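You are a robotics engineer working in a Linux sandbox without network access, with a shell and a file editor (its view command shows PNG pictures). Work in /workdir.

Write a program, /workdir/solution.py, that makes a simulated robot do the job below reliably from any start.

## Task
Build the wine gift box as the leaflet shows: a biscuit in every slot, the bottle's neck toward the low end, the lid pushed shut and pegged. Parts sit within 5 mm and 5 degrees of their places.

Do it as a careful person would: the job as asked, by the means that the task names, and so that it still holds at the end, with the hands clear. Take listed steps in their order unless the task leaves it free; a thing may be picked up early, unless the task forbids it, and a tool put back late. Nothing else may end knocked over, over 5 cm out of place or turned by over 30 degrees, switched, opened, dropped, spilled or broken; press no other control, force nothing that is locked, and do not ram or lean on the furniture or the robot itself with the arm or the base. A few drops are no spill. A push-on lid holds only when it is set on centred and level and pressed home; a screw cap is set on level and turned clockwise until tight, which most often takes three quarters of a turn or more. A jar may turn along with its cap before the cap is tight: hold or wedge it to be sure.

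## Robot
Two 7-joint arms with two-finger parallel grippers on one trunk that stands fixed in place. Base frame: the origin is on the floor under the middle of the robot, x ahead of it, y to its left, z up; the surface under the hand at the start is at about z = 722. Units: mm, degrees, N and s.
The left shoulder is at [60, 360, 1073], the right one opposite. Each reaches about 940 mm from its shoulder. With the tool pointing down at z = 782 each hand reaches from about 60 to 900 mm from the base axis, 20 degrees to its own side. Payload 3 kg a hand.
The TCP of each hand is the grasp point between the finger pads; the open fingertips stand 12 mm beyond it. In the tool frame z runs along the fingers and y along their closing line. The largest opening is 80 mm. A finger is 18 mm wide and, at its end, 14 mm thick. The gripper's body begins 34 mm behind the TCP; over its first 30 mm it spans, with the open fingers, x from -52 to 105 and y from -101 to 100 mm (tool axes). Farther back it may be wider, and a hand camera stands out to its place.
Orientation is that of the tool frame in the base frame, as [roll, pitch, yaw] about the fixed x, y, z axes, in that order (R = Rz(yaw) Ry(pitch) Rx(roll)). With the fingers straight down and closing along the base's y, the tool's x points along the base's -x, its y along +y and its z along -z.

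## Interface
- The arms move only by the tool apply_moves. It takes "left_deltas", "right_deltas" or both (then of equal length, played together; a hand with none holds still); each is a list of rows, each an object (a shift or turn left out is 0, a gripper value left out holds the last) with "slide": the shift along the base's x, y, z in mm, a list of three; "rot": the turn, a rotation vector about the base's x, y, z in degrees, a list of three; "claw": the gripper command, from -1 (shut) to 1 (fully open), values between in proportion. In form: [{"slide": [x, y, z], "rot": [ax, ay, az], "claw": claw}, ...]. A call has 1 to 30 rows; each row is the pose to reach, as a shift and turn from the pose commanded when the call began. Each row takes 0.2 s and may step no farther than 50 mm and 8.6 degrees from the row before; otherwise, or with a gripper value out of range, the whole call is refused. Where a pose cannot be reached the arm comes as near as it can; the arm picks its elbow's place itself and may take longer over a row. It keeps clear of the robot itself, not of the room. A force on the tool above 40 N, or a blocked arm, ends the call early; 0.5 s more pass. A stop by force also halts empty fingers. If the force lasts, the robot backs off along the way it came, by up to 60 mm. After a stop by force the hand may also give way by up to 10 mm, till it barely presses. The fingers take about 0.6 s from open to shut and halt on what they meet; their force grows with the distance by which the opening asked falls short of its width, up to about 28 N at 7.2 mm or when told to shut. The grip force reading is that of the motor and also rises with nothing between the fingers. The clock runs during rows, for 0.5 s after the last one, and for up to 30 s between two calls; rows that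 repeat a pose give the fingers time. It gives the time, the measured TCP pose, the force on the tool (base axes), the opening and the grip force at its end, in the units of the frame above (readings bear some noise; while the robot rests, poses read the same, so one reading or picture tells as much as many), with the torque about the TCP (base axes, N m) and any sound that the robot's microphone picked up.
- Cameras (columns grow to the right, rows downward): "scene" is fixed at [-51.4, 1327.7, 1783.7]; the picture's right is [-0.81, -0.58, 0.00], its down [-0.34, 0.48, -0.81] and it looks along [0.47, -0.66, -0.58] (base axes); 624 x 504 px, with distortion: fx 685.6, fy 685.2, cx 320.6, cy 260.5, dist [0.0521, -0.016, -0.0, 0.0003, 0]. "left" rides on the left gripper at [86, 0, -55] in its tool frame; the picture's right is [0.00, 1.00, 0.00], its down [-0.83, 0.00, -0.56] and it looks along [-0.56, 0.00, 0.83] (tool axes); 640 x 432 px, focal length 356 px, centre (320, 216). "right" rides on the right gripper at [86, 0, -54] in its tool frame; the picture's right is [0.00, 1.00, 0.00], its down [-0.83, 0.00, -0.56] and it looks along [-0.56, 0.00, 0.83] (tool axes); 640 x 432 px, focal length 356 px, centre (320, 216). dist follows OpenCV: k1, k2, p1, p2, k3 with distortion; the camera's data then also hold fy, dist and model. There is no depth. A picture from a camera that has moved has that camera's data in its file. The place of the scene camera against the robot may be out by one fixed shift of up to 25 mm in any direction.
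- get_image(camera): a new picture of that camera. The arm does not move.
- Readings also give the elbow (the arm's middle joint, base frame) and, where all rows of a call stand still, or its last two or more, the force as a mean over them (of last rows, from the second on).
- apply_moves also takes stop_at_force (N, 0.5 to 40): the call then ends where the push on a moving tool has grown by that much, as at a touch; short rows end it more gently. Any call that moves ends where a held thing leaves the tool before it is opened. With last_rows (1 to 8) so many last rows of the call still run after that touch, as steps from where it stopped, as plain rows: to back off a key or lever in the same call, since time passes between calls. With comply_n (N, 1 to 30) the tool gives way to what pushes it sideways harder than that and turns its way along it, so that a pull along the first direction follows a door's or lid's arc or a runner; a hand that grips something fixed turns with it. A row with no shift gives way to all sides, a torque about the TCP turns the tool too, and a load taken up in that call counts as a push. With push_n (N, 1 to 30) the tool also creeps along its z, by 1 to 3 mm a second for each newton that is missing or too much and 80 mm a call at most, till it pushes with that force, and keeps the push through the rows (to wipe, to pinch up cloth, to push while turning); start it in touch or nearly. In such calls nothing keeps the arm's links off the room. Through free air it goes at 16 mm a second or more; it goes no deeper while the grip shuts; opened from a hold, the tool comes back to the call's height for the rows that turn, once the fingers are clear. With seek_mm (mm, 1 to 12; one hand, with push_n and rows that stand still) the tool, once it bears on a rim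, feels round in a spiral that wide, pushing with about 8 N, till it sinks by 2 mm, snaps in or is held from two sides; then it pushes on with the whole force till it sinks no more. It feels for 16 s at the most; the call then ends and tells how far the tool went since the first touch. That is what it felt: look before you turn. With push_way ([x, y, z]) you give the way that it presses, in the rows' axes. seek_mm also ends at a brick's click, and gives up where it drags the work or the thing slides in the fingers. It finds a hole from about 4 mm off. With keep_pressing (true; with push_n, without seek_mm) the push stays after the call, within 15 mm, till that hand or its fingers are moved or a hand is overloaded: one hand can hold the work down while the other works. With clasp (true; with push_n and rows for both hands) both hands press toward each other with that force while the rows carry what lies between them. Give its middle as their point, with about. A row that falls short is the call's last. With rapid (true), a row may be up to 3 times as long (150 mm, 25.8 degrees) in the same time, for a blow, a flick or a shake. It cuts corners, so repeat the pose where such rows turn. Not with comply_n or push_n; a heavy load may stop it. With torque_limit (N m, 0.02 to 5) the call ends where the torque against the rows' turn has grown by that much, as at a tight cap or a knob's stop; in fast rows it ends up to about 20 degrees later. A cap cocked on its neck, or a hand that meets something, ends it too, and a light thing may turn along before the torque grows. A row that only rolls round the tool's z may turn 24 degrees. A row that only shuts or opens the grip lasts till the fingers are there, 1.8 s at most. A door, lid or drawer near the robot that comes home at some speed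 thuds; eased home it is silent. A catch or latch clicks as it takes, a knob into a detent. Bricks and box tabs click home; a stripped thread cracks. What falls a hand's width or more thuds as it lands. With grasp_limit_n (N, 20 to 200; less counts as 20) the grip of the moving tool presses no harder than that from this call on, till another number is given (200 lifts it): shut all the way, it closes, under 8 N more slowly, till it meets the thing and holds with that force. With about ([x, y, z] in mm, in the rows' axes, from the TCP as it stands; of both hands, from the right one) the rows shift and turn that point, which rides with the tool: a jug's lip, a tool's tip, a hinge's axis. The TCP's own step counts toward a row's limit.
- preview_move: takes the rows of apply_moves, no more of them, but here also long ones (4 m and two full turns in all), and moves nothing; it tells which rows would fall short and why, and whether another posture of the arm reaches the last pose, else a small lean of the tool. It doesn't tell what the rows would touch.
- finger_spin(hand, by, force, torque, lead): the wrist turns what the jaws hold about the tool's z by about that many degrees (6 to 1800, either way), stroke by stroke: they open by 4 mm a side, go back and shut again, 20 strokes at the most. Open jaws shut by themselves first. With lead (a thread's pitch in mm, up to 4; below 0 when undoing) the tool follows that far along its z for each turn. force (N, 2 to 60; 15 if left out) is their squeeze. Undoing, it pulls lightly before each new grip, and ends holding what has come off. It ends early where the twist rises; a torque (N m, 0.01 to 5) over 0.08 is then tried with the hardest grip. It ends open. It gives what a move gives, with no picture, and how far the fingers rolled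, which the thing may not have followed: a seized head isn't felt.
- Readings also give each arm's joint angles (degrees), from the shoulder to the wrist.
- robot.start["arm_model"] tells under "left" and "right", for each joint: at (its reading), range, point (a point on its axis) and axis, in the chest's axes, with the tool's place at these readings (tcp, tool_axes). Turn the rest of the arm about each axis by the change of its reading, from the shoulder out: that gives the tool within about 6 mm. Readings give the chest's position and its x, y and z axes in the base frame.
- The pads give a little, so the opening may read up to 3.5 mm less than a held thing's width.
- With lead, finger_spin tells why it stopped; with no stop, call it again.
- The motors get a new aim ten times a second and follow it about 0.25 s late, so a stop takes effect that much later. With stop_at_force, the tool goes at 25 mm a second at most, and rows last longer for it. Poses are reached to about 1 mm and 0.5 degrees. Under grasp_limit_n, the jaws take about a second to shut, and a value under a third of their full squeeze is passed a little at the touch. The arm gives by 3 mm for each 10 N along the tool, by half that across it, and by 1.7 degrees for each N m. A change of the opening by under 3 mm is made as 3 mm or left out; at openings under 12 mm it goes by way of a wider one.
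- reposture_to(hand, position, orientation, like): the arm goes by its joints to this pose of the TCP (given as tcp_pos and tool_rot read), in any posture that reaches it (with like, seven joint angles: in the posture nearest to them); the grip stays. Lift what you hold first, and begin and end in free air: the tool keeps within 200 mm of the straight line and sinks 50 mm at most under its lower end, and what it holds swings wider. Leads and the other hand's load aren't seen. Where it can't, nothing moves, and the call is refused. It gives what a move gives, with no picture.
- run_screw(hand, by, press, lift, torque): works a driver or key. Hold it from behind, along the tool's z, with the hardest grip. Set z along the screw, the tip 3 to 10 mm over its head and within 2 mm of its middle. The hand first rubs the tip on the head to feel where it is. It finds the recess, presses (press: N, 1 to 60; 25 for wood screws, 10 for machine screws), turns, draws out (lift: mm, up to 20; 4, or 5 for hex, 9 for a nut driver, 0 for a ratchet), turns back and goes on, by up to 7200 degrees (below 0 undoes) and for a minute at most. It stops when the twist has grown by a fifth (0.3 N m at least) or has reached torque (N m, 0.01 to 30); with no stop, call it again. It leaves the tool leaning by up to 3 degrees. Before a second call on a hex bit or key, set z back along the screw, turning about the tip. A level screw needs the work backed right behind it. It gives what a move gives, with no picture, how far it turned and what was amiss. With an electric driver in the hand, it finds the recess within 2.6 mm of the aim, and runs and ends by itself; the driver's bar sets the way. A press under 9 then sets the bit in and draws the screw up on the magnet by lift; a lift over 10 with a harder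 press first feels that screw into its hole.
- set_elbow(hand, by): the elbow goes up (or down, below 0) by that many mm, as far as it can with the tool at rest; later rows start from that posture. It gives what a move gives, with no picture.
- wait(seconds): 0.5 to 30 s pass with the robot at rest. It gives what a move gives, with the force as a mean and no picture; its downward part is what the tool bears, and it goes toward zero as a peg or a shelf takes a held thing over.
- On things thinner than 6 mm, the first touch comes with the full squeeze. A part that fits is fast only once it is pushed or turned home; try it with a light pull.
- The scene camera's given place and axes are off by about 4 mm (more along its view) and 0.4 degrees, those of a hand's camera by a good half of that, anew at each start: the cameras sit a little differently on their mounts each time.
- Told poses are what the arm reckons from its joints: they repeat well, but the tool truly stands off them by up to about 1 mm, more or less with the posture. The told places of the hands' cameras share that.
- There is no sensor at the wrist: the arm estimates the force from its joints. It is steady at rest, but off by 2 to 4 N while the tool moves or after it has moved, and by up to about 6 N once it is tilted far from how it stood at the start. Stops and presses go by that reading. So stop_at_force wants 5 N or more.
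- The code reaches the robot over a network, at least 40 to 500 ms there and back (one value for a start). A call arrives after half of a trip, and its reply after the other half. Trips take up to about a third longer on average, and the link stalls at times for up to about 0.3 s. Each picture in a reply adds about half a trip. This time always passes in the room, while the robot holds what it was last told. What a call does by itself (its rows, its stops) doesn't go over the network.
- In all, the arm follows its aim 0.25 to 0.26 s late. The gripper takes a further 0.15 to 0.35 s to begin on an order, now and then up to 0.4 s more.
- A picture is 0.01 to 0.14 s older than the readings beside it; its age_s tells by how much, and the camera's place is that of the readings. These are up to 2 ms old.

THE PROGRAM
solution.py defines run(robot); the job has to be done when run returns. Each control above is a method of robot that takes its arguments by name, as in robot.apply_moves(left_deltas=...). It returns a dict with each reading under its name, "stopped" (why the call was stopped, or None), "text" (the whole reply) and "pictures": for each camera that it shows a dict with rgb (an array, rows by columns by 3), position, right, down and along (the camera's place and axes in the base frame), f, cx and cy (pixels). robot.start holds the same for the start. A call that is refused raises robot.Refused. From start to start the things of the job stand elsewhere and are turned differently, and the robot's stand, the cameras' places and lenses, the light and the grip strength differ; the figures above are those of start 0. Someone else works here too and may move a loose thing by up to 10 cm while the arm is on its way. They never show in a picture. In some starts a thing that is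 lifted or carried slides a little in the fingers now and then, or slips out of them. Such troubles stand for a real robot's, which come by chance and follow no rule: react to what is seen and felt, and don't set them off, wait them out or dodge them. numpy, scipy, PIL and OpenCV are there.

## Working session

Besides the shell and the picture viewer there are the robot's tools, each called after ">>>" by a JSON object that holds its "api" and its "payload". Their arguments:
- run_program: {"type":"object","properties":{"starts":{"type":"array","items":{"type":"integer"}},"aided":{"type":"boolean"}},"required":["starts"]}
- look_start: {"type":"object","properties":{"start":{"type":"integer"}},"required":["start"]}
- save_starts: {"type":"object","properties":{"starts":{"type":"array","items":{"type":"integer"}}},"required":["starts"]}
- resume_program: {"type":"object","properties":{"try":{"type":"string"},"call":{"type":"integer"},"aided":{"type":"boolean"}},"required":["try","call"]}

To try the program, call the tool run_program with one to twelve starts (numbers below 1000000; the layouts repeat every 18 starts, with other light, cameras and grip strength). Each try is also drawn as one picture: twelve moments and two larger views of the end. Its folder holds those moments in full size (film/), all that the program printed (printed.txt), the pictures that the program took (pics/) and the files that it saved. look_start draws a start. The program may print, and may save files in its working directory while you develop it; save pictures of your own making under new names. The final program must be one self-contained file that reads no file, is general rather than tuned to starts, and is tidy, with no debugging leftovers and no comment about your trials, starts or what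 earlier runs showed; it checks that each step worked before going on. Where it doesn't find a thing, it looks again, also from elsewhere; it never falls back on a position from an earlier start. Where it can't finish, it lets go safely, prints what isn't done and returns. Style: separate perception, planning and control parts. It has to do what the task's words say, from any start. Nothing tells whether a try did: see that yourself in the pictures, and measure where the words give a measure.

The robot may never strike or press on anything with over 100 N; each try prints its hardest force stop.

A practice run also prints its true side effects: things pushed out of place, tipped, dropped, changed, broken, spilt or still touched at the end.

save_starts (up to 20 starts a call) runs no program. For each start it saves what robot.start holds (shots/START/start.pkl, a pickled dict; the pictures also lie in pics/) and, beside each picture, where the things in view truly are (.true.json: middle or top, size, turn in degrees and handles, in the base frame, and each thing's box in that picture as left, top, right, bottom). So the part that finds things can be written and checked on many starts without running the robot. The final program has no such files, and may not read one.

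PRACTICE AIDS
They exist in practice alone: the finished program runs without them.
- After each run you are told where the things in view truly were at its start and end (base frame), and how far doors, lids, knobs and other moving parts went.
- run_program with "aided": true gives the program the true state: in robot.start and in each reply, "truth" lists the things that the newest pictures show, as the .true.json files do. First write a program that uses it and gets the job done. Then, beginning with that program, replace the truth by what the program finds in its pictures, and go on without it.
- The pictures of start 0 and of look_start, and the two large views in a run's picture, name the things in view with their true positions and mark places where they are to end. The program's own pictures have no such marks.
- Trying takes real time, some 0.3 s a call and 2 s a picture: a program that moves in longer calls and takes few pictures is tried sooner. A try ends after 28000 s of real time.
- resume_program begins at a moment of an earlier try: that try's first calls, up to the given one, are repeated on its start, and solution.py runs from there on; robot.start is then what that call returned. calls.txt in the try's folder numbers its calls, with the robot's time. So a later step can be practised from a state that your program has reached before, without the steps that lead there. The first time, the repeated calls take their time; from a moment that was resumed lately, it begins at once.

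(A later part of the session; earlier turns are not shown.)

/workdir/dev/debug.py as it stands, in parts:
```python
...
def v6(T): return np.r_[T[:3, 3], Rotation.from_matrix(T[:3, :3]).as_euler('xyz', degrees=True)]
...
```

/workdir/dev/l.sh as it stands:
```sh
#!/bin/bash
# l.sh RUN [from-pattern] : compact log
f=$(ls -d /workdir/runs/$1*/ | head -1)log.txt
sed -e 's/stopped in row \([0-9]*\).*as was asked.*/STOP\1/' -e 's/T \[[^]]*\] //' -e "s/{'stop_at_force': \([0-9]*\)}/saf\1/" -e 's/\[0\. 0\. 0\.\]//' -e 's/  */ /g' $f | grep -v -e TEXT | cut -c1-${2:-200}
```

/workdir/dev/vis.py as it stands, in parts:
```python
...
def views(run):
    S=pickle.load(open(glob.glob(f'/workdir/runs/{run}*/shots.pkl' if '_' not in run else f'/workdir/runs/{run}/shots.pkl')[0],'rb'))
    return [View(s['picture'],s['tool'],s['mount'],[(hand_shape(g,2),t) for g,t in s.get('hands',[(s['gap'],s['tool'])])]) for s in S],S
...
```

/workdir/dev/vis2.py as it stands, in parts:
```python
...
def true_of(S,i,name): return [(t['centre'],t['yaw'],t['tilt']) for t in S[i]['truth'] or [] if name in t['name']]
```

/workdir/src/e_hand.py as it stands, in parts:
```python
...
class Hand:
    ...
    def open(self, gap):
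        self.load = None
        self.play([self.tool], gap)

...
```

```bash
cd /workdir; cat dev/build.py dev/debug.py dev/x_drop.py dev/vis2.py dev/d.sh dev/mm.py dev/ed.py; ls; ls -d runs/* 2>/dev/null | tail -20
```

```text
"""build.py [final] | build.py [resume RUN LABEL] [stop LABEL] [extra FILE]"""
import sys,glob,re,pickle
a=sys.argv[1:]
src=''.join(open(f).read() for f in sorted(glob.glob('/workdir/src/*.py')))
if 'final' in a:
    src=''.join(l for l in src.splitlines(True) if not l.rstrip().endswith('#D')); src=re.sub(r'\bsay\(','print(',src)
else:
    res=None
    if 'resume' in a:
        run,label=a[a.index('resume')+1:][:2]; d=glob.glob(f'/workdir/runs/{run}*')[0]
        res=[c for c in pickle.load(open(d+'/checks.pkl','rb')) if c['label']==label][0]; res['arm_model']=None; print('resume',d.split('/')[-1],'call',res['call'])
    src+='\n'+open('/workdir/dev/debug.py').read()+f"\nRESUME={res!r}\nSTOP={(a[a.index('stop')+1] if 'stop' in a else None)!r}\n"
    src+="_run=run\n"
    if 'extra' in a: src+=open(a[a.index('extra')+1]).read()
    src+="def run(robot): dev_run(robot,_run)\n"
open('/workdir/solution.py','w').write(src); compile(src,'solution.py','exec'); print(len(src.splitlines()),'lines')
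# ---- development harness
import pickle as _pk, time as _time, os as _os
np.set_printoptions(suppress=True, precision=2, linewidth=220)
_S = dict(calls=0, shots=[], quiet=False, t0=_time.time(), checks=[])
def v6(T): return np.r_[T[:3, 3], Rotation.from_matrix(T[:3, :3]).as_euler('xyz', degrees=True)]
def log(*a):
    with open('log.txt', 'a') as f: print(*a, file=f)
def say(*a):
    log('>>', *a); print(*a)
def trace(h, rows, options):
    r = h.reading; n = h.name; last = rows[-1]
    extra = {k: v for k, v in r.items() if 'sound' in k or 'since' in k}
    log(f"#{_S['calls']} t{r['time']} {n[0]} n{len(rows)}", np.array(last.get('slide', [])), np.array(last.get('rot', [])), rows[0].get('claw', ''), options or '', '->', np.array(r[n + '_tcp_pos']), 'lag', difference(h.tool, h.actual)[:3].round(1), np.array(r[n + '_tool_rot']),
        'F', np.array(r[n + '_wrist_force']), 'T', np.array(r[n + '_torque']), 'gap', r[n + '_finger_gap'], r[n + '_finger_force'], 'q4,7', r[n + '_joint angles'][3], r[n + '_joint angles'][6], r['stopped'] or '', extra or '')
    if r['stopped'] or 'seek_mm' in options: log('   TEXT', ' | '.join(l for l in r['text'].splitlines() if not l.startswith(('left_', 'right_', 'chest', 'time'))))
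def keep(arms, h, picture):
    log(f"#{_S['calls']} picture {len(_S['shots'])}", h.name)
    _S['shots'].append(dict(picture=picture, tool=h.actual, cmd=h.tool, mount=h.mount, gap=h.gap, hands=[(x.gap,x.actual) for x in (arms.left,arms.right)], frames={p.name:p.frame for p in arms.kit.parts}, hand=h.name, call=_S['calls'], truth=_S.get('truth')))
def truth(*names):
    T = [t for t in _S.get('truth') or [] if any(n in t['name'] or (n.isdigit() and 'biscuit' in t['name']) for n in names)]
    if T: log('   truth', *[(*[int(c) for c in t['centre']], int(t['yaw']), t['tilt']) for t in T])
def show(what, fit, ref=None):
    log('   fit', what, v6(fit.frame) if ref is None else offset(ref, fit.frame), 'doubt', fit.doubt, f'{fit.matched:.0f}/{fit.visible}')
class _Counted:
    def __init__(s, robot): s._r = robot
    def __getattr__(s, k):
        v = getattr(s._r, k)
        if k in ('start', 'Refused') or not callable(v): return v
        def call(*a, **kw):
            _S['calls'] += 1
            r = v(*a, **kw)
            if k == 'preview_move' and 'short' in r['text']: log('   preview', r['text'][:130])
            if k == 'get_image':
                _S['truth'] = r.get('truth')
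                if len(_S['shots']) == 0: log('keys', list(r))
            return r
        return call
def checkpoint(job, label):
    _S['checks'].append(dict(label=label, call=_S['calls'], state=job_state(job)))
    _pk.dump(_S['checks'], open('checks.pkl', 'wb')); log(f"== {label} at call {_S['calls']} t={job.left.reading['time']} real {_time.time() - _S['t0']:.0f}")
def job_state(job):
    return dict(mounts={h.name: h.mount.tolist() for h in (job.left, job.right)}, parts={p.name: (None if p.frame is None else p.frame.tolist(), p.seated) for p in job.kit.parts})
def restore(job, state):
    for h in (job.left, job.right): h.mount = np.array(state['mounts'][h.name])
    for p in job.kit.parts:
        if p.name in state['parts']:
            f, p.seated = state['parts'][p.name]; p.frame = None if f is None else np.array(f)
class _Stop(BaseException): pass
_steps = Job.steps
def _dev_steps(job):
    st = [(l.replace(' ', '_'), f) for l, f in _steps(job)]
    if RESUME:
        restore(job, RESUME['state']); st = st[[s[0] for s in st].index(RESUME['label']) + 1:]
    def wrap(l, f):
        def g():
            f(); checkpoint(job, l)
            if l == STOP: raise _Stop
        return g
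    return [(l, wrap(l, f)) for l, f in st]
Job.steps = _dev_steps
def dev_run(robot, body):
    if RESUME:
        _S['calls'] = RESUME['call']
        r = robot.wait(seconds=0.5); st = dict(r); st['arm_model'] = RESUME['arm_model']
        st['pictures'] = {n: robot.get_image(camera=n)['pictures'][n] for n in ('left', 'right')}
        _S['calls'] += 3
    c = _Counted(robot)
    if RESUME: c.start = st
    try: body(c)
    except _Stop: pass
    except Exception:
        import traceback; say(traceback.format_exc()[-900:])
    finally:
        _pk.dump(_S['shots'], open('shots.pkl', 'wb')); print('real', round(_time.time() - _S['t0']), 'calls', _S['calls'], 'pictures', len(_S['shots']))
import zlib as _z
_PLAN = {}
_jinit = Job.__init__
def _init(job, robot):
    global STOP
    rng = np.random.default_rng(_z.crc32(np.asarray(robot.start['pictures']['left']['rgb']).tobytes()))
    names, STOP = _GROUPS[rng.integers(len(_GROUPS))]
    for n in names: _PLAN.setdefault(n, []).append(round(rng.uniform(*_WHEN), 1))
    say('plan', _PLAN); _jinit(job, robot)
Job.__init__ = _init
_play = Hand.play
_close = Hand.close_on
def _close_on(h, part, grip):
    r = _close(h, part, grip)
    h.left_s = _PLAN[part.name].pop(0) if r and _PLAN.get(part.name) and not getattr(h, 'just', None) is part else None
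    h.just = None
    return r
Hand.close_on = _close_on
def _dplay(h, frames, gap=None, **o):
    p = h.load
    if p and getattr(h, 'left_s', None) is not None and not o:
        k = max(int(h.left_s / 0.2), 0)
        if k < len(frames):
            h.left_s = None; h.just = p
            rows = h.rows(frames[:k + 4]); rows[k]['claw'] = (p.width + 5) / 40 - 1
            h.note(h.robot.apply_moves(**{h.name + '_deltas': rows})); h.tool = h.actual
            log('   DROP', p.name, v6(p.frame))
            return _play(h, [h.tool], 0.0)
        h.left_s -= 0.2 * len(frames) + 0.5
    return _play(h, frames, gap, **o)
Hand.play = _dplay
_WHEN = (1.5, 5)
_GROUPS = [([f'biscuit {k}' for k in range(1, 7)], 'biscuit_6')]
"""all sources + a Kit rebuilt from a stored picture"""
import sys,pickle,glob,time
for f in sorted(glob.glob('/workdir/src/*.py')): exec(compile(open(f).read(),f,'exec'))
_t=open('/workdir/dev/vis.py').read(); exec(_t[_t.index('np.set_print'):])
def show(what,fit,ref=None): print('  fit',what,v6(fit.frame),f'{fit.matched:.0f}/{fit.visible}')
def truth(*a): pass
def kit_of(run,i):
    V,S=views(run); k=Kit(); C=[c for c in checks(run).values() if c['call']<=S[i]['call']][-1]
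    for p in k.parts: p.frame=S[i]['frames'].get(p.name); p.seated=C['state']['parts'][p.name][1]
    return k,V,S
def true_of(S,i,name): return [(t['centre'],t['yaw'],t['tilt']) for t in S[i]['truth'] or [] if name in t['name']]
#!/bin/bash
# d.sh RUN [N lines] [skip] : what happened after the drops
bash /workdir/dev/l.sh $1 400 | sed -n '/DROP\|slipped/,$p' | grep -e DROP -e '>>' -e 'fit find' -e '^grip' -e 'fit [blnftp][a-z ]*[0-9]* \[' -e '^==' -e STOP -e ' -1.0 ->' -e attempt -e 'fit seated' -e picture ${4:+-e $4} | grep -v -e 'fit bottom' -e 'fit register' | sed -e 's/ doubt \[[^]]*\]//; s/ q4,7.*STOP/ STOP/; s/ q4,7.*//; s/ lag \[[^]]*\]//; s/\(\.[0-9]\)[0-9]*/\1/g; s/\[ /[/g; s/-*0\. /0 /g; s/Trying again: //; s/^#[0-9]* picture \([0-9]*\) left/p\1/; s/^#[0-9]* picture \([0-9]*\) right/r\1/' | awk '/^[pr][0-9]+$/{printf "%s ",$0;next}{print}' | cut -c1-140 | tail -n +${3:-1} | head -${2:-30}
exec(open('/workdir/dev/vis.py').read())
ims=[]
for run,i in [a.split(':') for a in sys.argv[1:]]:
    S=pickle.load(open(glob.glob(f'/workdir/runs/{run}*/shots.pkl')[0],'rb')); i=int(i)
    im=S[i]['picture']['rgb'].copy(); cv2.putText(im,f"{run} {i}",(4,14),0,.5,(0,255,0)); ims.append(im)
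save(ims,cols=3 if len(ims)>4 else 2 if len(ims)>1 else 1)
def sub(f,a,b,n=1):
    f='/workdir/src/'+f; s=open(f).read(); assert s.count(a)>=1,(f,a); assert n!=1 or s.count(a)==1,(f,a,s.count(a)); open(f,'w').write(s.replace(a,b))
def between(f,a,b,new):
    f='/workdir/src/'+f; s=open(f).read(); assert s.count(a)==1,(f,a,s.count(a)); i=s.index(a); j=s.index(b,i) if b else len(s); open(f,'w').write(s[:i]+new+s[j:])
dev
old
pics
runs
shots
solution.py
src
start0
runs/025_start37
runs/026_start38
runs/026_start39
runs/026_start40
runs/026_start41
runs/026_start42
runs/026_start43
runs/026_start44
runs/026_start45
runs/026_start46
runs/026_start47
runs/026_start48
runs/026_start49
runs/027_start0
runs/028_start50
runs/028_start51
runs/028_start52
runs/028_start53
runs/028_start54
runs/028_start55
```

```bash
cd /workdir; cp -r src old/src_ctx7; bash dev/d.sh 028_start52 70
```

```text
 DROP biscuit 1 [754.0 120.0 773.8 -0.1 0.1 135.0]
#79 t154.4 l n1 [0 0 0.] -1.0 -> [752.2 121.1 791.3] [179.8 25. 135. ] F [0.5 -0.9 0.5] gap 0.0 34.1
>> the biscuit 1 slipped out of the fingers.
p20 p21  fit find biscuit 1 [717.6 259.0 762.3 1.2 -0.0 -89.2 ] 29/48
 fit find biscuit 1 [730.7 137.2 754.2 -0.6 0.1 67.1] 39/40
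grip biscuit 1 [729.4 134.5 767.2 -0.7 -24.8 67.4] [685.4 426.1 838.3 0 65. -90.1]
p22  fit biscuit 1 [-0.3 -0.1 -0.3 0 0 -1.5] 20/20
#92 t177.4 l n1 [0 0 0.] -1.0 -> [728.6 133.9 767.2] [-179.2 25. -114. ] F [1.8 -0.4 1.5] gap 0.0 33.1
>> the biscuit 1 is not where it was thought to be.
p23 p24  fit find biscuit 1 [781.3 56.6 762.4 0.3 0.0 -177.7] 25/36
 fit find biscuit 1 [758.7 150.4 753.5 -0.5 -0.1 105.1] 38/40
grip biscuit 1 [758.6 150.4 763.8 0.5 0.1 -74.8] [685.5 428.7 835.3 90.1 90 0 ]
p25  fit biscuit 1 [-0.5 0.1 0.1 0 0 -0.8] 20/20
#108 t206.2 l n1 [0 0 0.] -1.0 -> [758.3 150.3 764.4] [179.6 -0.2 104.2] F [1.6 -2.3 2.6] gap 54.3 44.2
#113 t221.2 l n5 [0 0 -12.] [0 0 -0.] saf8 -> [685.5 427.8 837.1] [52.4 -89.8 -142.4] F [2.5 -0.8 -1. ] gap 54.3 43.7 STOP5
grip biscuit 1 [682.5 439.1 853.0 0 -25. -0.1] [830.9 107.8 768.7 0 -25. -89.9]
p26  fit biscuit 1 [0.0 3.6 -0.0 0 0 -0.0] 11/12
p27  fit biscuit 1 [-0.2 0.3 -0.0 0 0 -0.0] 9/12
#123 t234.9 l n1 [0 0 0.] -1.0 -> [682.6 434.5 852.7] [-179.9 25.2 179.6] F [1. -2.4 -0.6] gap 3.0 44.1
p28 p29 #133 t255.8 l n7 [0 0 -10.] saf8 -> [833. 109.5 780.3] [180 25.1 91.6] F [0.5 -1.2 -0.3] gap 3.0 43.8 STOP7
 attempt biscuit_1 12.5 0 -0.2 0.1 -0.5 0.0 -0.1 0.1 4.4 -0.5 -0.6 0 0 0
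p30 #137 t260.5 l n7 [0 0 -10.] [0 0 0.] saf8 -> [833.6 109.9 780.3] [180 25.1 91.6] F [0.3 0.6 0.2] gap 3.0 44.1 STOP7
 attempt biscuit_1 12.5 0 0.1 -0.4 -0.5 0.0 -0.1 0.1 4.4 -0.5 -0.6 0.0 0.0 0
p31  attempt biscuit_1 12.5 0 -0.1 -0.2 -0.7 -0.0 0.0 0.2 4.2 -0.8 -0.8 -0.2 0.1 0
p32 #145 t270.1 l n7 [0 0 -10.] saf8 -> [833. 109.6 780.2] [180 25.1 91.6] F [1. 0.2 -0.1] gap 3.0 43.8 STOP7
 attempt biscuit_1 12.5 0 -0.1 0.1 -0.6 0.0 -0.1 0.1 4.3 -0.6 -0.7 0.0 -0.3 0
p33  attempt biscuit_1 12.5 0 0.1 0.2 -0.5 0.0 -0.1 0.1 4.4 -0.5 -0.6 0.2 0.3 0
p34 #153 t279.6 l n7 [0 0 -10.] saf8 -> [833. 109. 780.3] [180 25.1 91.6] F [0.9 -1.6 -0.6] gap 3.0 44.3 STOP7
 attempt biscuit_1 12.5 0 -0.7 0.1 -0.5 0.0 -0.1 0.1 4.4 -0.5 -0.6 -0.5 -0.0 0
p35 #157 t284.3 l n7 [0 0 -10.] saf8 -> [833.5 109.8 780.2] [180 25.1 91.6] F [2.4 -1. -0.6] gap 3.0 43.4 STOP7
 attempt biscuit_1 12.5 0 0.0 -0.3 -0.6 0.0 -0.1 0.1 4.3 -0.6 -0.7 0.5 -0.3 0
p36 #161 t289.1 l n7 [0 0 -10.] saf8 -> [832.6 109.5 780.3] [180 25.1 91.6] F [1.7 -0.1 0.1] gap 3.0 43.6 STOP7
 attempt biscuit_1 12.5 0 -0.2 0.5 -0.5 0.0 -0.1 0.1 4.4 -0.5 -0.6 -0.1 0.6 0
p37 #165 t293.9 l n7 [0 0 -10.] saf8 -> [834.3 109. 780.1] [180 25.1 91.5] F [0.6 -0.7 0.4] gap 3.0 44.3 STOP7
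 attempt biscuit_1 12.5 0 -0.7 -1.1 -0.7 0.0 -0.1 0.0 4.2 -0.7 -0.8 -0.3 -0.6 0
p38 #169 t298.2 l n7 [0 0 -10.] saf8 -> [833.2 110.3 780.5] [180 25.1 91.6] F [-0.4 0.6 0.4] gap 3.0 44.2 STOP6
 attempt biscuit_1 12.5 0 0.5 -0.0 -0.3 0.0 -0.1 0.1 4.6 -0.3 -0.4 0.7 0.2 0
p39 #173 t303.0 l n7 [0 0 -10.] saf8 -> [833.1 108.3 780.2] [180 25.1 91.6] F [0.6 -0.8 -0.1] gap 3.0 43.8 STOP7
 attempt biscuit_1 12.5 0 -1.4 0.1 -0.6 0.0 -0.1 0.1 4.3 -0.6 -0.7 -0.7 0.3 0
p40  attempt biscuit_1 12.5 0 0.0 -1.5 -0.9 0.0 -0.1 0.0 4.0 -0.9 -1.0 0.3 -0.7 0
p41  attempt biscuit_1 12.5 0 0.3 0.1 -0.7 0.0 -0.1 0.0 4.2 -0.7 -0.8 0.2 0.8 0
p42 #185 t317.4 l n7 [0 0 -10.] saf8 -> [834. 108.4 780.2] [180 25.1 91.5] F [-0.8 -1.2 0.5] gap 3.0 44.2 STOP7
 attempt biscuit_1 12.5 0 -1.3 -0.7 -0.6 0.0 -0.1 0.0 4.3 -0.6 -0.7 -0.8 -0.4 0
p43 #189 t322.2 l n7 [0 0 -10.] saf8 -> [833.9 110.5 780.3] [180 25.1 91.5] F [0.2 0 -0.2] gap 3.0 43.9 STOP7
 attempt biscuit_1 12.5 0 0.7 -0.7 -0.5 0.0 -0.1 0.0 4.4 -0.5 -0.6 0.9 -0.2 0
p44 #193 t326.9 l n7 [0 0 -10.] saf8 -> [832.8 109.4 780 ] [180 25.1 91.5] F [2. -0.2 0.5] gap 3.0 43.9 STOP7
 attempt biscuit_1 12.5 0 -0.3 0.3 -0.8 0.0 -0.1 0.0 4.1 -0.8 -0.9 -0.5 0.8 0
p45 #197 t331.4 l n7 [0 0 -10.] saf8 -> [834.3 109.9 779.9] [180 25.1 91.6] F [-0.6 -0.2 0.2] gap 3.0 44.4 STOP6
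 attempt biscuit_1 12.5 0 0.1 -1.1 -0.9 0.0 -0.1 0.1 4.0 -0.9 -1.0 -0.1 -1.0 0
p46 #201 t336.3 l n7 [0 0 -10.] saf8 -> [832.8 110.6 780.2] [180 25.1 91.5] F [-0.4 -0.8 -0.2] gap 3.0 44.0 STOP7
 attempt biscuit_1 12.5 0 0.8 0.3 -0.6 0.0 -0.1 0.0 4.3 -0.6 -0.7 0.8 0.7 0
p47 #205 t341.1 l n7 [0 0 -10.] saf8 -> [833.1 107.9 780 ] [180 25.1 91.5] F [1.6 -2. 0.3] gap 3.0 44.1 STOP7
 attempt biscuit_1 12.5 0 -1.8 0.1 -0.8 0.0 -0.1 0.0 4.1 -0.8 -0.9 -1.1 0.0 0
p48  attempt biscuit_1 12.5 0 0.4 -1.4 -0.7 -0.0 -0.1 0.2 4.2 -0.7 -0.8 0.8 -0.8 0
p49 #213 t350.7 l n7 [0 0 -10.] saf8 -> [832. 109.6 780 ] [180 25.1 91.5] F [-1.1 -0.8 0.3] gap 3.0 44.3 STOP7
 attempt biscuit_1 12.5 0 -0.0 1.1 -0.8 0.0 -0.1 0.0 4.1 -0.8 -0.9 -0.0 1.1 0
p50 #217 t355.6 l n7 [0 0 -10.] [0 0 -0.] saf8 -> [834.8 109.7 780.2] [180 25.1 91.6] F [-0.6 -1.1 0.9] gap 3.0 44.0 STOP7
 attempt biscuit_1 12.5 0 -0.0 -1.6 -0.6 0.0 -0.1 0.1 4.3 -0.6 -0.7 -0.7 -0.9 0
p51 #221 t360.0 l n7 [0 0 -10.] saf8 -> [833.1 110.8 780.1] [180 25.1 91.6] F [-2.1 -1.3 -0.8] gap 3.0 44.2 STOP6
 attempt biscuit_1 12.5 0 1.0 0.0 -0.7 0.0 -0.1 0.1 4.2 -0.7 -0.8 1.2 0.1 0
p52 #225 t364.7 l n7 [0 0 -10.] [0 0 0.] saf8 -> [832.6 108.5 779.9] [180 25.1 91.6] F [-1.8 -0.3 -2.2] gap 3.0 44.0 STOP7
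 attempt biscuit_1 12.5 0 -1.2 0.6 -0.9 0.0 -0.1 0.1 4.0 -0.9 -1.0 -1.0 0.7 0
p53  attempt biscuit_1 12.5 0 0.7 -1.8 -0.8 -0.0 -0.1 0.2 4.1 -0.8 -0.9 0.2 -1.2 0
>> the biscuit 1 does not go in.
p54 p55  fit find biscuit 1 [686.2 434.4 836.2 -1.7 0.5 -179.6] 36/40
 fit find biscuit 1 [798.7 337.0 753.4 0.0 0.0 96.2] 14/40
grip biscuit 1 [689.1 433.8 853.9 -1.8 -24.4 -178.8] [833.1 109.6 768.6 0 -25. -88.5]
p56  fit biscuit 1 [0.1 0.3 -0.0 0 0 -0.5] 10/12
#247 t411.2 l n1 [0 0 0.] -1.0 -> [689.3 434.2 854.3] [-178.2 24.4 0.6] F [1.4 1.5 1.3] gap 2.7 43.7
p57 p58 #257 t432.1 l n7 [0 0 -10.] [0 0 0.] saf8 -> [835. 110.8 782.6] [179.9 24.8 92.3] F [0.5 -1.8 0 ] gap 2.7 43.7 STOP7
```

```bash
cd /workdir; cat dev/vis.py; cat dev/l.sh; nproc; free -g | head -2
```

```text
import sys,pickle,glob,time
for f in sorted(glob.glob('/workdir/src/[abc]_*.py')): exec(compile(open(f).read(),f,'exec'))
np.set_printoptions(suppress=True,precision=2,linewidth=200)
NOM=np.eye(4); _a=np.radians(55.8); NOM[:3,:3]=np.array([[0,1,0],[-np.sin(_a),0,-np.cos(_a)],[-np.cos(_a),0,np.sin(_a)]]).T; NOM[:3,3]=86,0,-54.5
def toolof(r,h): return pose(*r[h+'_tcp_pos'],*r[h+'_tool_rot'])
def oldviews(path,hand='left'):
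    out=[]
    for s in pickle.load(open(path,'rb')):
        if hand not in s['pictures']: continue
        p=s['pictures'][hand]
        if 'read' in s: T=toolof(s['read'],hand); out.append(View(p,T,inv(T)@camera_pose(p),s['read'][hand+'_finger_gap']))
        else: out.append(View(p,camera_pose(p)@inv(NOM),NOM,80))
    return out
def draw(view,items,sc=2,others=()):
    im=cv2.resize(view.rgb.astype(np.uint8),None,fx=sc,fy=sc,interpolation=cv2.INTER_CUBIC)
    for i,(sh,fr) in enumerate(items):
        p=Probe(view,sh,fr,[x for j,x in enumerate(items) if j!=i]+list(others),np.zeros(6))
        if not p.count: continue
        m,s=p.nearest(2.0)
        for uv,n,mm,ss in zip(p.pixels,p.normals,m,s):
            c=(0,255,0) if ss>.25 and abs(mm)<1 else (255,255,0) if ss>.25 else (255,0,0)
            t=np.array([-n[1],n[0]]); a=((uv+.5)*sc-.5-3*t)*16; b=((uv+.5)*sc-.5+3*t)*16
            cv2.line(im,tuple(int(x) for x in a),tuple(int(x) for x in b),c,1,cv2.LINE_AA,4)
    return im
def save(ims,path='/tmp/m.png',cols=2):
    while len(ims)%cols: ims=ims+[ims[0]*0]
    cv2.imwrite(path,np.vstack([np.hstack(ims[i:i+cols]) for i in range(0,len(ims),cols)])[...,::-1])
def v6(T): return np.r_[T[:3,3],Rotation.from_matrix(T[:3,:3]).as_euler('xyz',degrees=True)]
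KIT=dict(board=(BOARD,pose(725,190,734)),bottom=(BOTTOM,pose(800,190,752,yaw=-90)),s1=(SIDE,pose(725,385.5,734)),s2=(SIDE,pose(725,440.5,734)),tall=(TALL_END,pose(650,498,734)),low=(LOW_END,pose(800,498,734)),by=(BODY_YOKE,pose(650,555,734)),ny=(NECK_YOKE,pose(800,555,734)),bottle=(BOTTLE,pose(725,-25,769)),lid=(LID,pose(725,-145,748)),**{'b%d'%k:(BISCUIT,pose(675,135+34*k,749)) for k in range(6)})
def rest(n): return [v for k,v in KIT.items() if k!=n]
def views(run):
    S=pickle.load(open(glob.glob(f'/workdir/runs/{run}*/shots.pkl' if '_' not in run else f'/workdir/runs/{run}/shots.pkl')[0],'rb'))
    return [View(s['picture'],s['tool'],s['mount'],[(hand_shape(g,2),t) for g,t in s.get('hands',[(s['gap'],s['tool'])])]) for s in S],S
def checks(run): return {c['label']:c for c in pickle.load(open(glob.glob(f'/workdir/runs/{run}*/checks.pkl' if '_' not in run else f'/workdir/runs/{run}/checks.pkl')[0],'rb'))}
def log(*a): print(*a)
#!/bin/bash
# l.sh RUN [from-pattern] : compact log
f=$(ls -d /workdir/runs/$1*/ | head -1)log.txt
sed -e 's/stopped in row \([0-9]*\).*as was asked.*/STOP\1/' -e 's/T \[[^]]*\] //' -e "s/{'stop_at_force': \([0-9]*\)}/saf\1/" -e 's/\[0\. 0\. 0\.\]//' -e 's/  */ /g' $f | grep -v -e TEXT | cut -c1-${2:-200}
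2
               total        used        free      shared  buff/cache   available
Mem:               3           0           3           0           0           3
```

```bash
cd /workdir; python3 dev/mm.py 028_start52:22 028_start52:26 028_start52:28 028_start52:29 028_start52:17 028_start52:56; python3 - <<'E'
exec(open('/workdir/dev/vis2.py').read())
V,S=views('028_start52')
for i in (26,27,28,29,30,53,54,56,57): print(i,true_of(S,i,'biscuit'))
E
```

```text
26 [([675.0, 305.0, 749.0], 0.0, 2), ([675.0, 271.0, 749.0], 0.0, 2), ([675.0, 237.0, 749.0], 0.0, 2), ([675.0, 203.0, 749.0], 0.0, 2), ([675.0, 169.0, 749.0], 0.0, 3), ([685.0, 436.0, 835.0], 0.0, 5)]
27 [([675.0, 305.0, 749.0], 0.0, 2), ([675.0, 271.0, 749.0], 0.0, 2), ([675.0, 237.0, 749.0], 0.0, 2), ([675.0, 203.0, 749.0], 0.0, 2), ([675.0, 169.0, 749.0], 0.0, 3), ([685.0, 436.0, 835.0], 0.0, 5)]
28 [([675.0, 305.0, 749.0], 0.0, 2), ([675.0, 271.0, 749.0], 0.0, 2), ([675.0, 237.0, 749.0], 0.0, 2), ([675.0, 203.0, 749.0], 0.0, 2), ([675.0, 169.0, 749.0], 0.0, 3), ([831.0, 106.0, 773.0], -90.0, 5)]
29 [([675.0, 305.0, 749.0], 0.0, 2), ([675.0, 271.0, 749.0], 0.0, 2), ([675.0, 237.0, 749.0], 0.0, 2), ([675.0, 203.0, 749.0], 0.0, 2), ([675.0, 169.0, 749.0], 0.0, 3), ([833.0, 107.0, 769.0], -88.0, 5)]
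30 [([675.0, 305.0, 749.0], 0.0, 2), ([675.0, 271.0, 749.0], 0.0, 2), ([675.0, 237.0, 749.0], 0.0, 2), ([675.0, 203.0, 749.0], 0.0, 2), ([675.0, 169.0, 749.0], 0.0, 3), ([833.0, 108.0, 768.0], -88.0, 5)]
53 [([675.0, 305.0, 749.0], 0.0, 2), ([675.0, 271.0, 749.0], 0.0, 2), ([675.0, 237.0, 749.0], 0.0, 2), ([675.0, 203.0, 749.0], 0.0, 2), ([675.0, 169.0, 749.0], 0.0, 3), ([835.0, 108.0, 769.0], -88.0, 5)]
54 [([675.0, 305.0, 749.0], 0.0, 2), ([675.0, 271.0, 749.0], 0.0, 2), ([675.0, 237.0, 749.0], 0.0, 2), ([675.0, 203.0, 749.0], 0.0, 2), ([675.0, 169.0, 749.0], 0.0, 3), ([685.0, 435.0, 835.0], 0.0, 5)]
56 [([675.0, 305.0, 749.0], 0.0, 2), ([675.0, 271.0, 749.0], 0.0, 2), ([675.0, 237.0, 749.0], 0.0, 2), ([675.0, 203.0, 749.0], 0.0, 2), ([675.0, 169.0, 749.0], 0.0, 3), ([685.0, 435.0, 835.0], 0.0, 5)]
57 [([675.0, 305.0, 749.0], 0.0, 2), ([675.0, 271.0, 749.0], 0.0, 2), ([675.0, 237.0, 749.0], 0.0, 2), ([675.0, 203.0, 749.0], 0.0, 2), ([675.0, 169.0, 749.0], 0.0, 3), ([833.0, 106.0, 772.0], 92.0, 5)]
```

View /tmp/m.png

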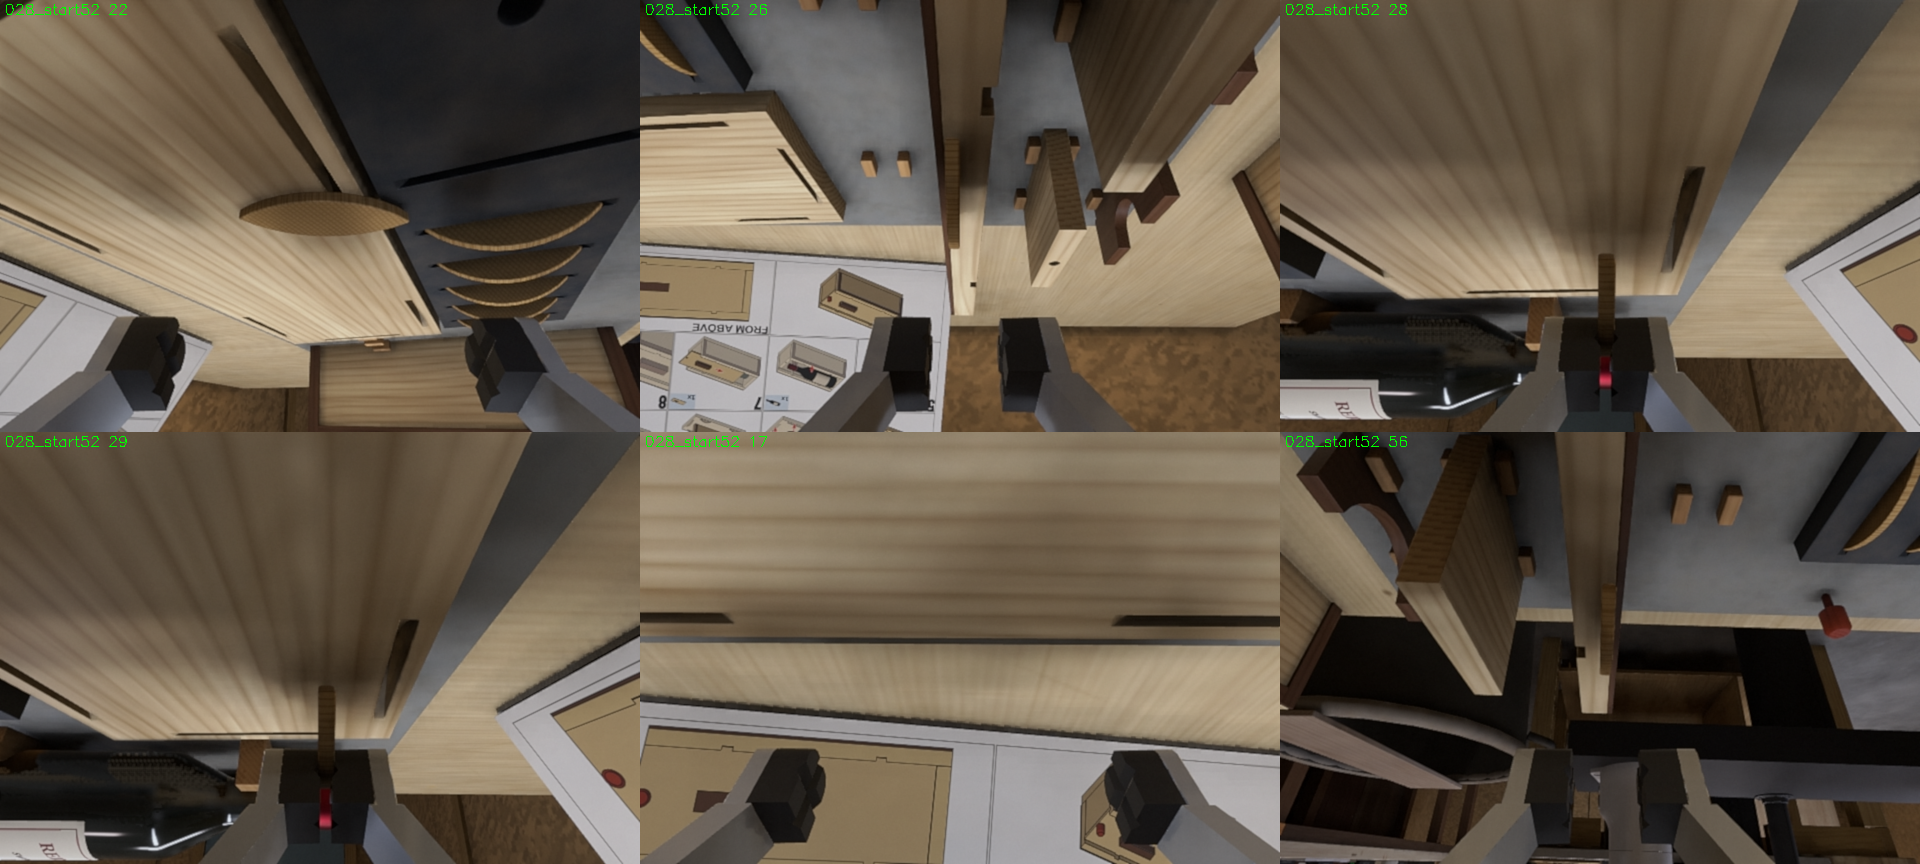

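```bash
cd /workdir; python3 - <<'E'
exec(open('/workdir/dev/vis2.py').read())
V,S=views('028_start52')
for i in range(17,31): print(i,S[i]['call'],true_of(S,i,'bottom'),v6(S[i]['frames']['bottom']))
E
bash dev/l.sh 028_start52 260 | sed -n '/^#8[89] /,/^#110 /p' | cut -c1-220; bash dev/l.sh 028_start52 260 | sed -n '/^#124 /,/^#134 /p' | grep fit
```

```text
17 62 [([800.0, 190.0, 743.0], -90.0, 0)] [800.01 189.6  752.13   0.     0.   -90.12]
18 69 [([777.0, 190.0, 743.0], -90.0, 0)] [777.49 189.48 752.3    0.    -0.   -90.1 ]
19 72 [] [777.35 189.78 752.07   0.     0.   -89.91]
20 83 [([777.0, 190.0, 743.0], -90.0, 0)] [777.35 189.78 752.07   0.     0.   -89.91]
21 86 [([777.0, 190.0, 743.0], -90.0, 0)] [777.35 189.78 752.07   0.     0.   -89.91]
22 89 [] [777.35 189.78 752.07   0.     0.   -89.91]
23 99 [] [777.35 189.78 752.07   0.     0.   -89.91]
24 102 [] [777.35 189.78 752.07   0.     0.   -89.91]
25 105 [([787.0, 192.0, 743.0], -88.0, 0)] [777.35 189.78 752.07   0.     0.   -89.91]
26 118 [] [777.35 189.78 752.07   0.     0.   -89.91]
27 120 [] [777.35 189.78 752.07   0.     0.   -89.91]
28 128 [([794.0, 192.0, 743.0], -86.0, 0)] [777.35 189.78 752.07   0.     0.   -89.91]
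29 131 [([794.0, 192.0, 743.0], -86.0, 0)] [777.62 190.34 751.94   0.     0.   -88.55]
30 135 [([794.0, 192.0, 743.0], -86.0, 0)] [777.62 190.34 751.94   0.     0.   -88.55]
#88 t172.9 l n10 [ 28.87 46.08 -149.98] [ 17.91 -16.42 35.89] 0.95 -> [728.7 133.9 801.7] lag [-0.8 -0.7 -0.6] [-179.1 25. -112.5] F [ 3.1 -1.3 -1.2] gap 79.8 0.0 q4,7 85.7 118.2 
#89 picture 22 left
 fingers [-0.17 4. 0.18 4. ]
 fit biscuit 1 [-0.39 -0.1 -0.3 0. -0. -1.58] doubt [0.56 0.22 0.33 0. 0. 0.43] 20/20
 truth (675, 305, 749, 0, 2) (675, 271, 749, 0, 2) (675, 237, 749, 0, 2) (675, 203, 749, 0, 2) (675, 169, 749, 0, 2) (731, 138, 754, -23, 90)
#90 t174.1 l n2 [ -0.14 -0.37 -19.3 ] [ 0.02 -0.01 -1.58] -> [729.4 133.2 782.4] lag [ 0.1 -1. -0.6] [-179.2 25. -114. ] F [ 2.7 -0.7 0.8] gap 79.8 0.0 q4,7 85.1 117.8 
#91 t175.8 l n6 [ 0. 0.22 -16. ] [ 0. 0. -0.] saf12 -> [729.1 133.1 766.8] lag [-0.2 -1.1 -0.2] [-179.2 25. -114.1] F [ 1.3 -2.5 0.3] gap 79.8 0.2 q4,7 84.2 118.3 
#92 t177.4 l n1 [0. 0. 0.] -1.0 -> [728.6 133.9 767.2] lag [-0.7 -0.3 0.2] [-179.2 25. -114. ] F [ 1.8 -0.4 1.5] gap 0.0 33.1 q4,7 84.4 118.4 
#93 t178.4 l n2 [0. 0. 0.] -> [728.6 133.7 767.2] lag [-0.7 -0.5 0.2] [-179.2 25. -114.1] F [ 1.8 -0.2 2.1] gap 0.0 32.9 q4,7 84.4 118.4 
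#94 t179.9 l n1 [0. 0. 0.] 0.95 -> [728.9 133.7 766.8] lag [-0.4 -0.5 -0.2] [-179.2 25. -114. ] F [ 0.5 -1.1 -0.9] gap 78.7 0.0 q4,7 84.2 118.4 
#95 t181.7 l n6 [ 0. 0. 40.] [ 0. -0. 0.] -> [729.2 134. 807. ] lag [-0.1 -0.2 0. ] [-179.2 25. -114.1] F [ 2.1 -1.9 -0.4] gap 78.7 0.1 q4,7 86.5 116.6 
>> Trying again: the biscuit 1 is not where it was thought to be.
#96 t183.5 l n6 [ 0. 0. 30.] -> [729. 133.7 836.9] lag [-0.3 -0.5 -0.1] [-179.2 25. -114.1] F [ 1.3 -2.2 -0.4] gap 78.7 0.1 q4,7 87.3 115.7 
#98 t187.8 l n16 [-39.96 17.82 119.9 ] [-12.01 29.25 -82.22] 1.0 -> [689.3 151.7 956.4] lag [-0.1 -0.3 -0.5] [-179.8 -4. 161.5] F [ 2.7 0.7 -0.5] gap 78.7 0.1 q4,7 93.9 14.4 
#99 picture 23 left
#101 t191.1 l n11 [-12.03 -46.38 -4.62] [ 0.59 -5.13 49.97] 1.0 -> [677.1 105.9 952. ] lag [-0.3 0.3 -0.2] [-179.8 0.8 -148.3] F [ 0.9 0. -0.5] gap 78.7 0.0 q4,7 98.0 66.9 
#102 picture 24 left
 fit find biscuit 1 [ 781.35 56.65 762.46 0.3 0.09 -177.77] doubt [1.2 0.23 0.67 1.09 0.97 0.51] 25/36
 fit find biscuit 1 [758.7 150.48 753.56 -0.57 -0.17 105.18] doubt [0.15 0.44 0.62 1.03 0.96 0.62] 38/40
 truth (675, 305, 749, 0, 2) (675, 271, 749, 0, 2) (675, 237, 749, 0, 2) (675, 203, 749, 0, 2) (675, 169, 749, 0, 3) (759, 151, 754, 14, 90)
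grip biscuit 1 [758.61 150.42 763.86 0.57 0.17 -74.82] [685.5 428.79 835.37 90.12 90. 0. ]
#104 t201.6 l n18 [ 81.26 44.77 -153.38] [ 1.13 0.99 -106.4 ] 0.95 -> [758.1 149.9 798.4] lag [-0.5 -0.5 -0.5] [179.7 0. 105.4] F [ 0.6 -0.4 -0.6] gap 78.7 0.1 q4,7 77.6 -37.0 
#105 picture 25 left
 fingers [-0.06 4. 0.08 4. ]
 fit biscuit 1 [-0.54 0.1 0.11 0. -0. -0.82] doubt [0.33 0.16 0.39 0. 0. 0.33] 20/20
 truth (675, 305, 749, 0, 2) (675, 271, 749, 0, 2) (675, 237, 749, 0, 2) (675, 203, 749, 0, 2) (675, 169, 749, 0, 3) (759, 151, 754, 14, 90)
#106 t202.8 l n2 [ -0.05 0.54 -18.89] [ 0.01 0. -0.82] -> [758.1 150.1 779.9] lag [-0.5 -0.9 -0.1] [179.6 0. 104.6] F [ 0.1 -0.3 0.7] gap 78.7 0.0 q4,7 76.9 -37.6 
#107 t204.6 l n6 [ 0. 0.07 -16. ] [ 0. -0. -0.] saf12 -> [758.7 150.7 764.3] lag [ 0.1 -0.3 0.3] [179.5 0. 104.6] F [ 0.6 -0.9 2.1] gap 78.7 0.2 q4,7 76.0 -37.7 
#108 t206.2 l n1 [0. 0. 0.] -1.0 -> [758.3 150.3 764.4] lag [-0.3 -0.7 0.4] [179.6 -0.2 104.2] F [ 1.6 -2.3 2.6] gap 54.3 44.2 q4,7 75.9 -38.0 
#109 t207.2 l n2 [0. 0. 0.] -> [758.3 150.4 764.5] lag [-0.3 -0.6 0.5] [179.7 -0.2 104.3] F [ 1.3 -1.6 3.4] gap 54.3 44.2 q4,7 75.8 -38.1 
#110 t209.0 l n6 [ 0. 0. 25.] -> [758.3 150.6 788.8] lag [-0.3 -0.4 -0.2] [179.8 -0.2 104.3] F [ 1.1 -1.1 -2.2] gap 54.3 43.8 q4,7 77.1 -38.4 
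 fit bottom [-0.56 0.28 -0.13 -0. 0. 1.35] doubt [1.62 0.62 0.53 0. 0. 0.48] 25/65
 fit bottom [ 0.17 0.23 0.09 -0. -0. 0.03] doubt [0.57 0.3 0.17 0. 0. 0.18] 22/54
 fit bottom [-0.04 -0.16 0.19 -0. -0. 0.24] doubt [1.5 0.49 0.44 0. 0. 0.3 ] 22/53
```

```bash
cd /workdir; for d in runs/02[0-5]_* runs/026_start4[89]*; do f=$d/log.txt; [ -f $f ] && grep -q 'slipped' $f && ! grep -q DROP $f && echo $d $(grep '>>' $f | head -4 | cut -c1-70 | tr '\n' ' ') "| $(grep '>>' $f | tail -1 | cut -c1-50)"; done
```

```text
runs/020_start8 >> Trying again: the near side slipped out of the fingers. >> Trying again: the near side does not go in. >> Trying again: the near side does not go in. >> Trying again: the near side does not go in. | >> The box is built.
runs/023_start21 >> Trying again: the biscuit 1 slipped out of the fingers. >> Trying again: the peg does not go in. >> Trying again: the peg does not go in. >> Trying again: the left hand was stopped: out of reach. | >> Stopped: the peg could not be put in its place.
runs/025_start29 >> Trying again: the far side slipped out of the fingers. >> Stopped: the bottom was not found. Not done: bottle, start_lid, shu | >> Stopped: the bottom was not found. Not done: bo
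runs/025_start33 >> Trying again: the far side slipped out of the fingers. >> Trying again: the low end slipped out of the fingers. >> The box is built. | >> The box is built.
runs/025_start36 >> Trying again: the low end slipped out of the fingers. >> The box is built. | >> The box is built.
```

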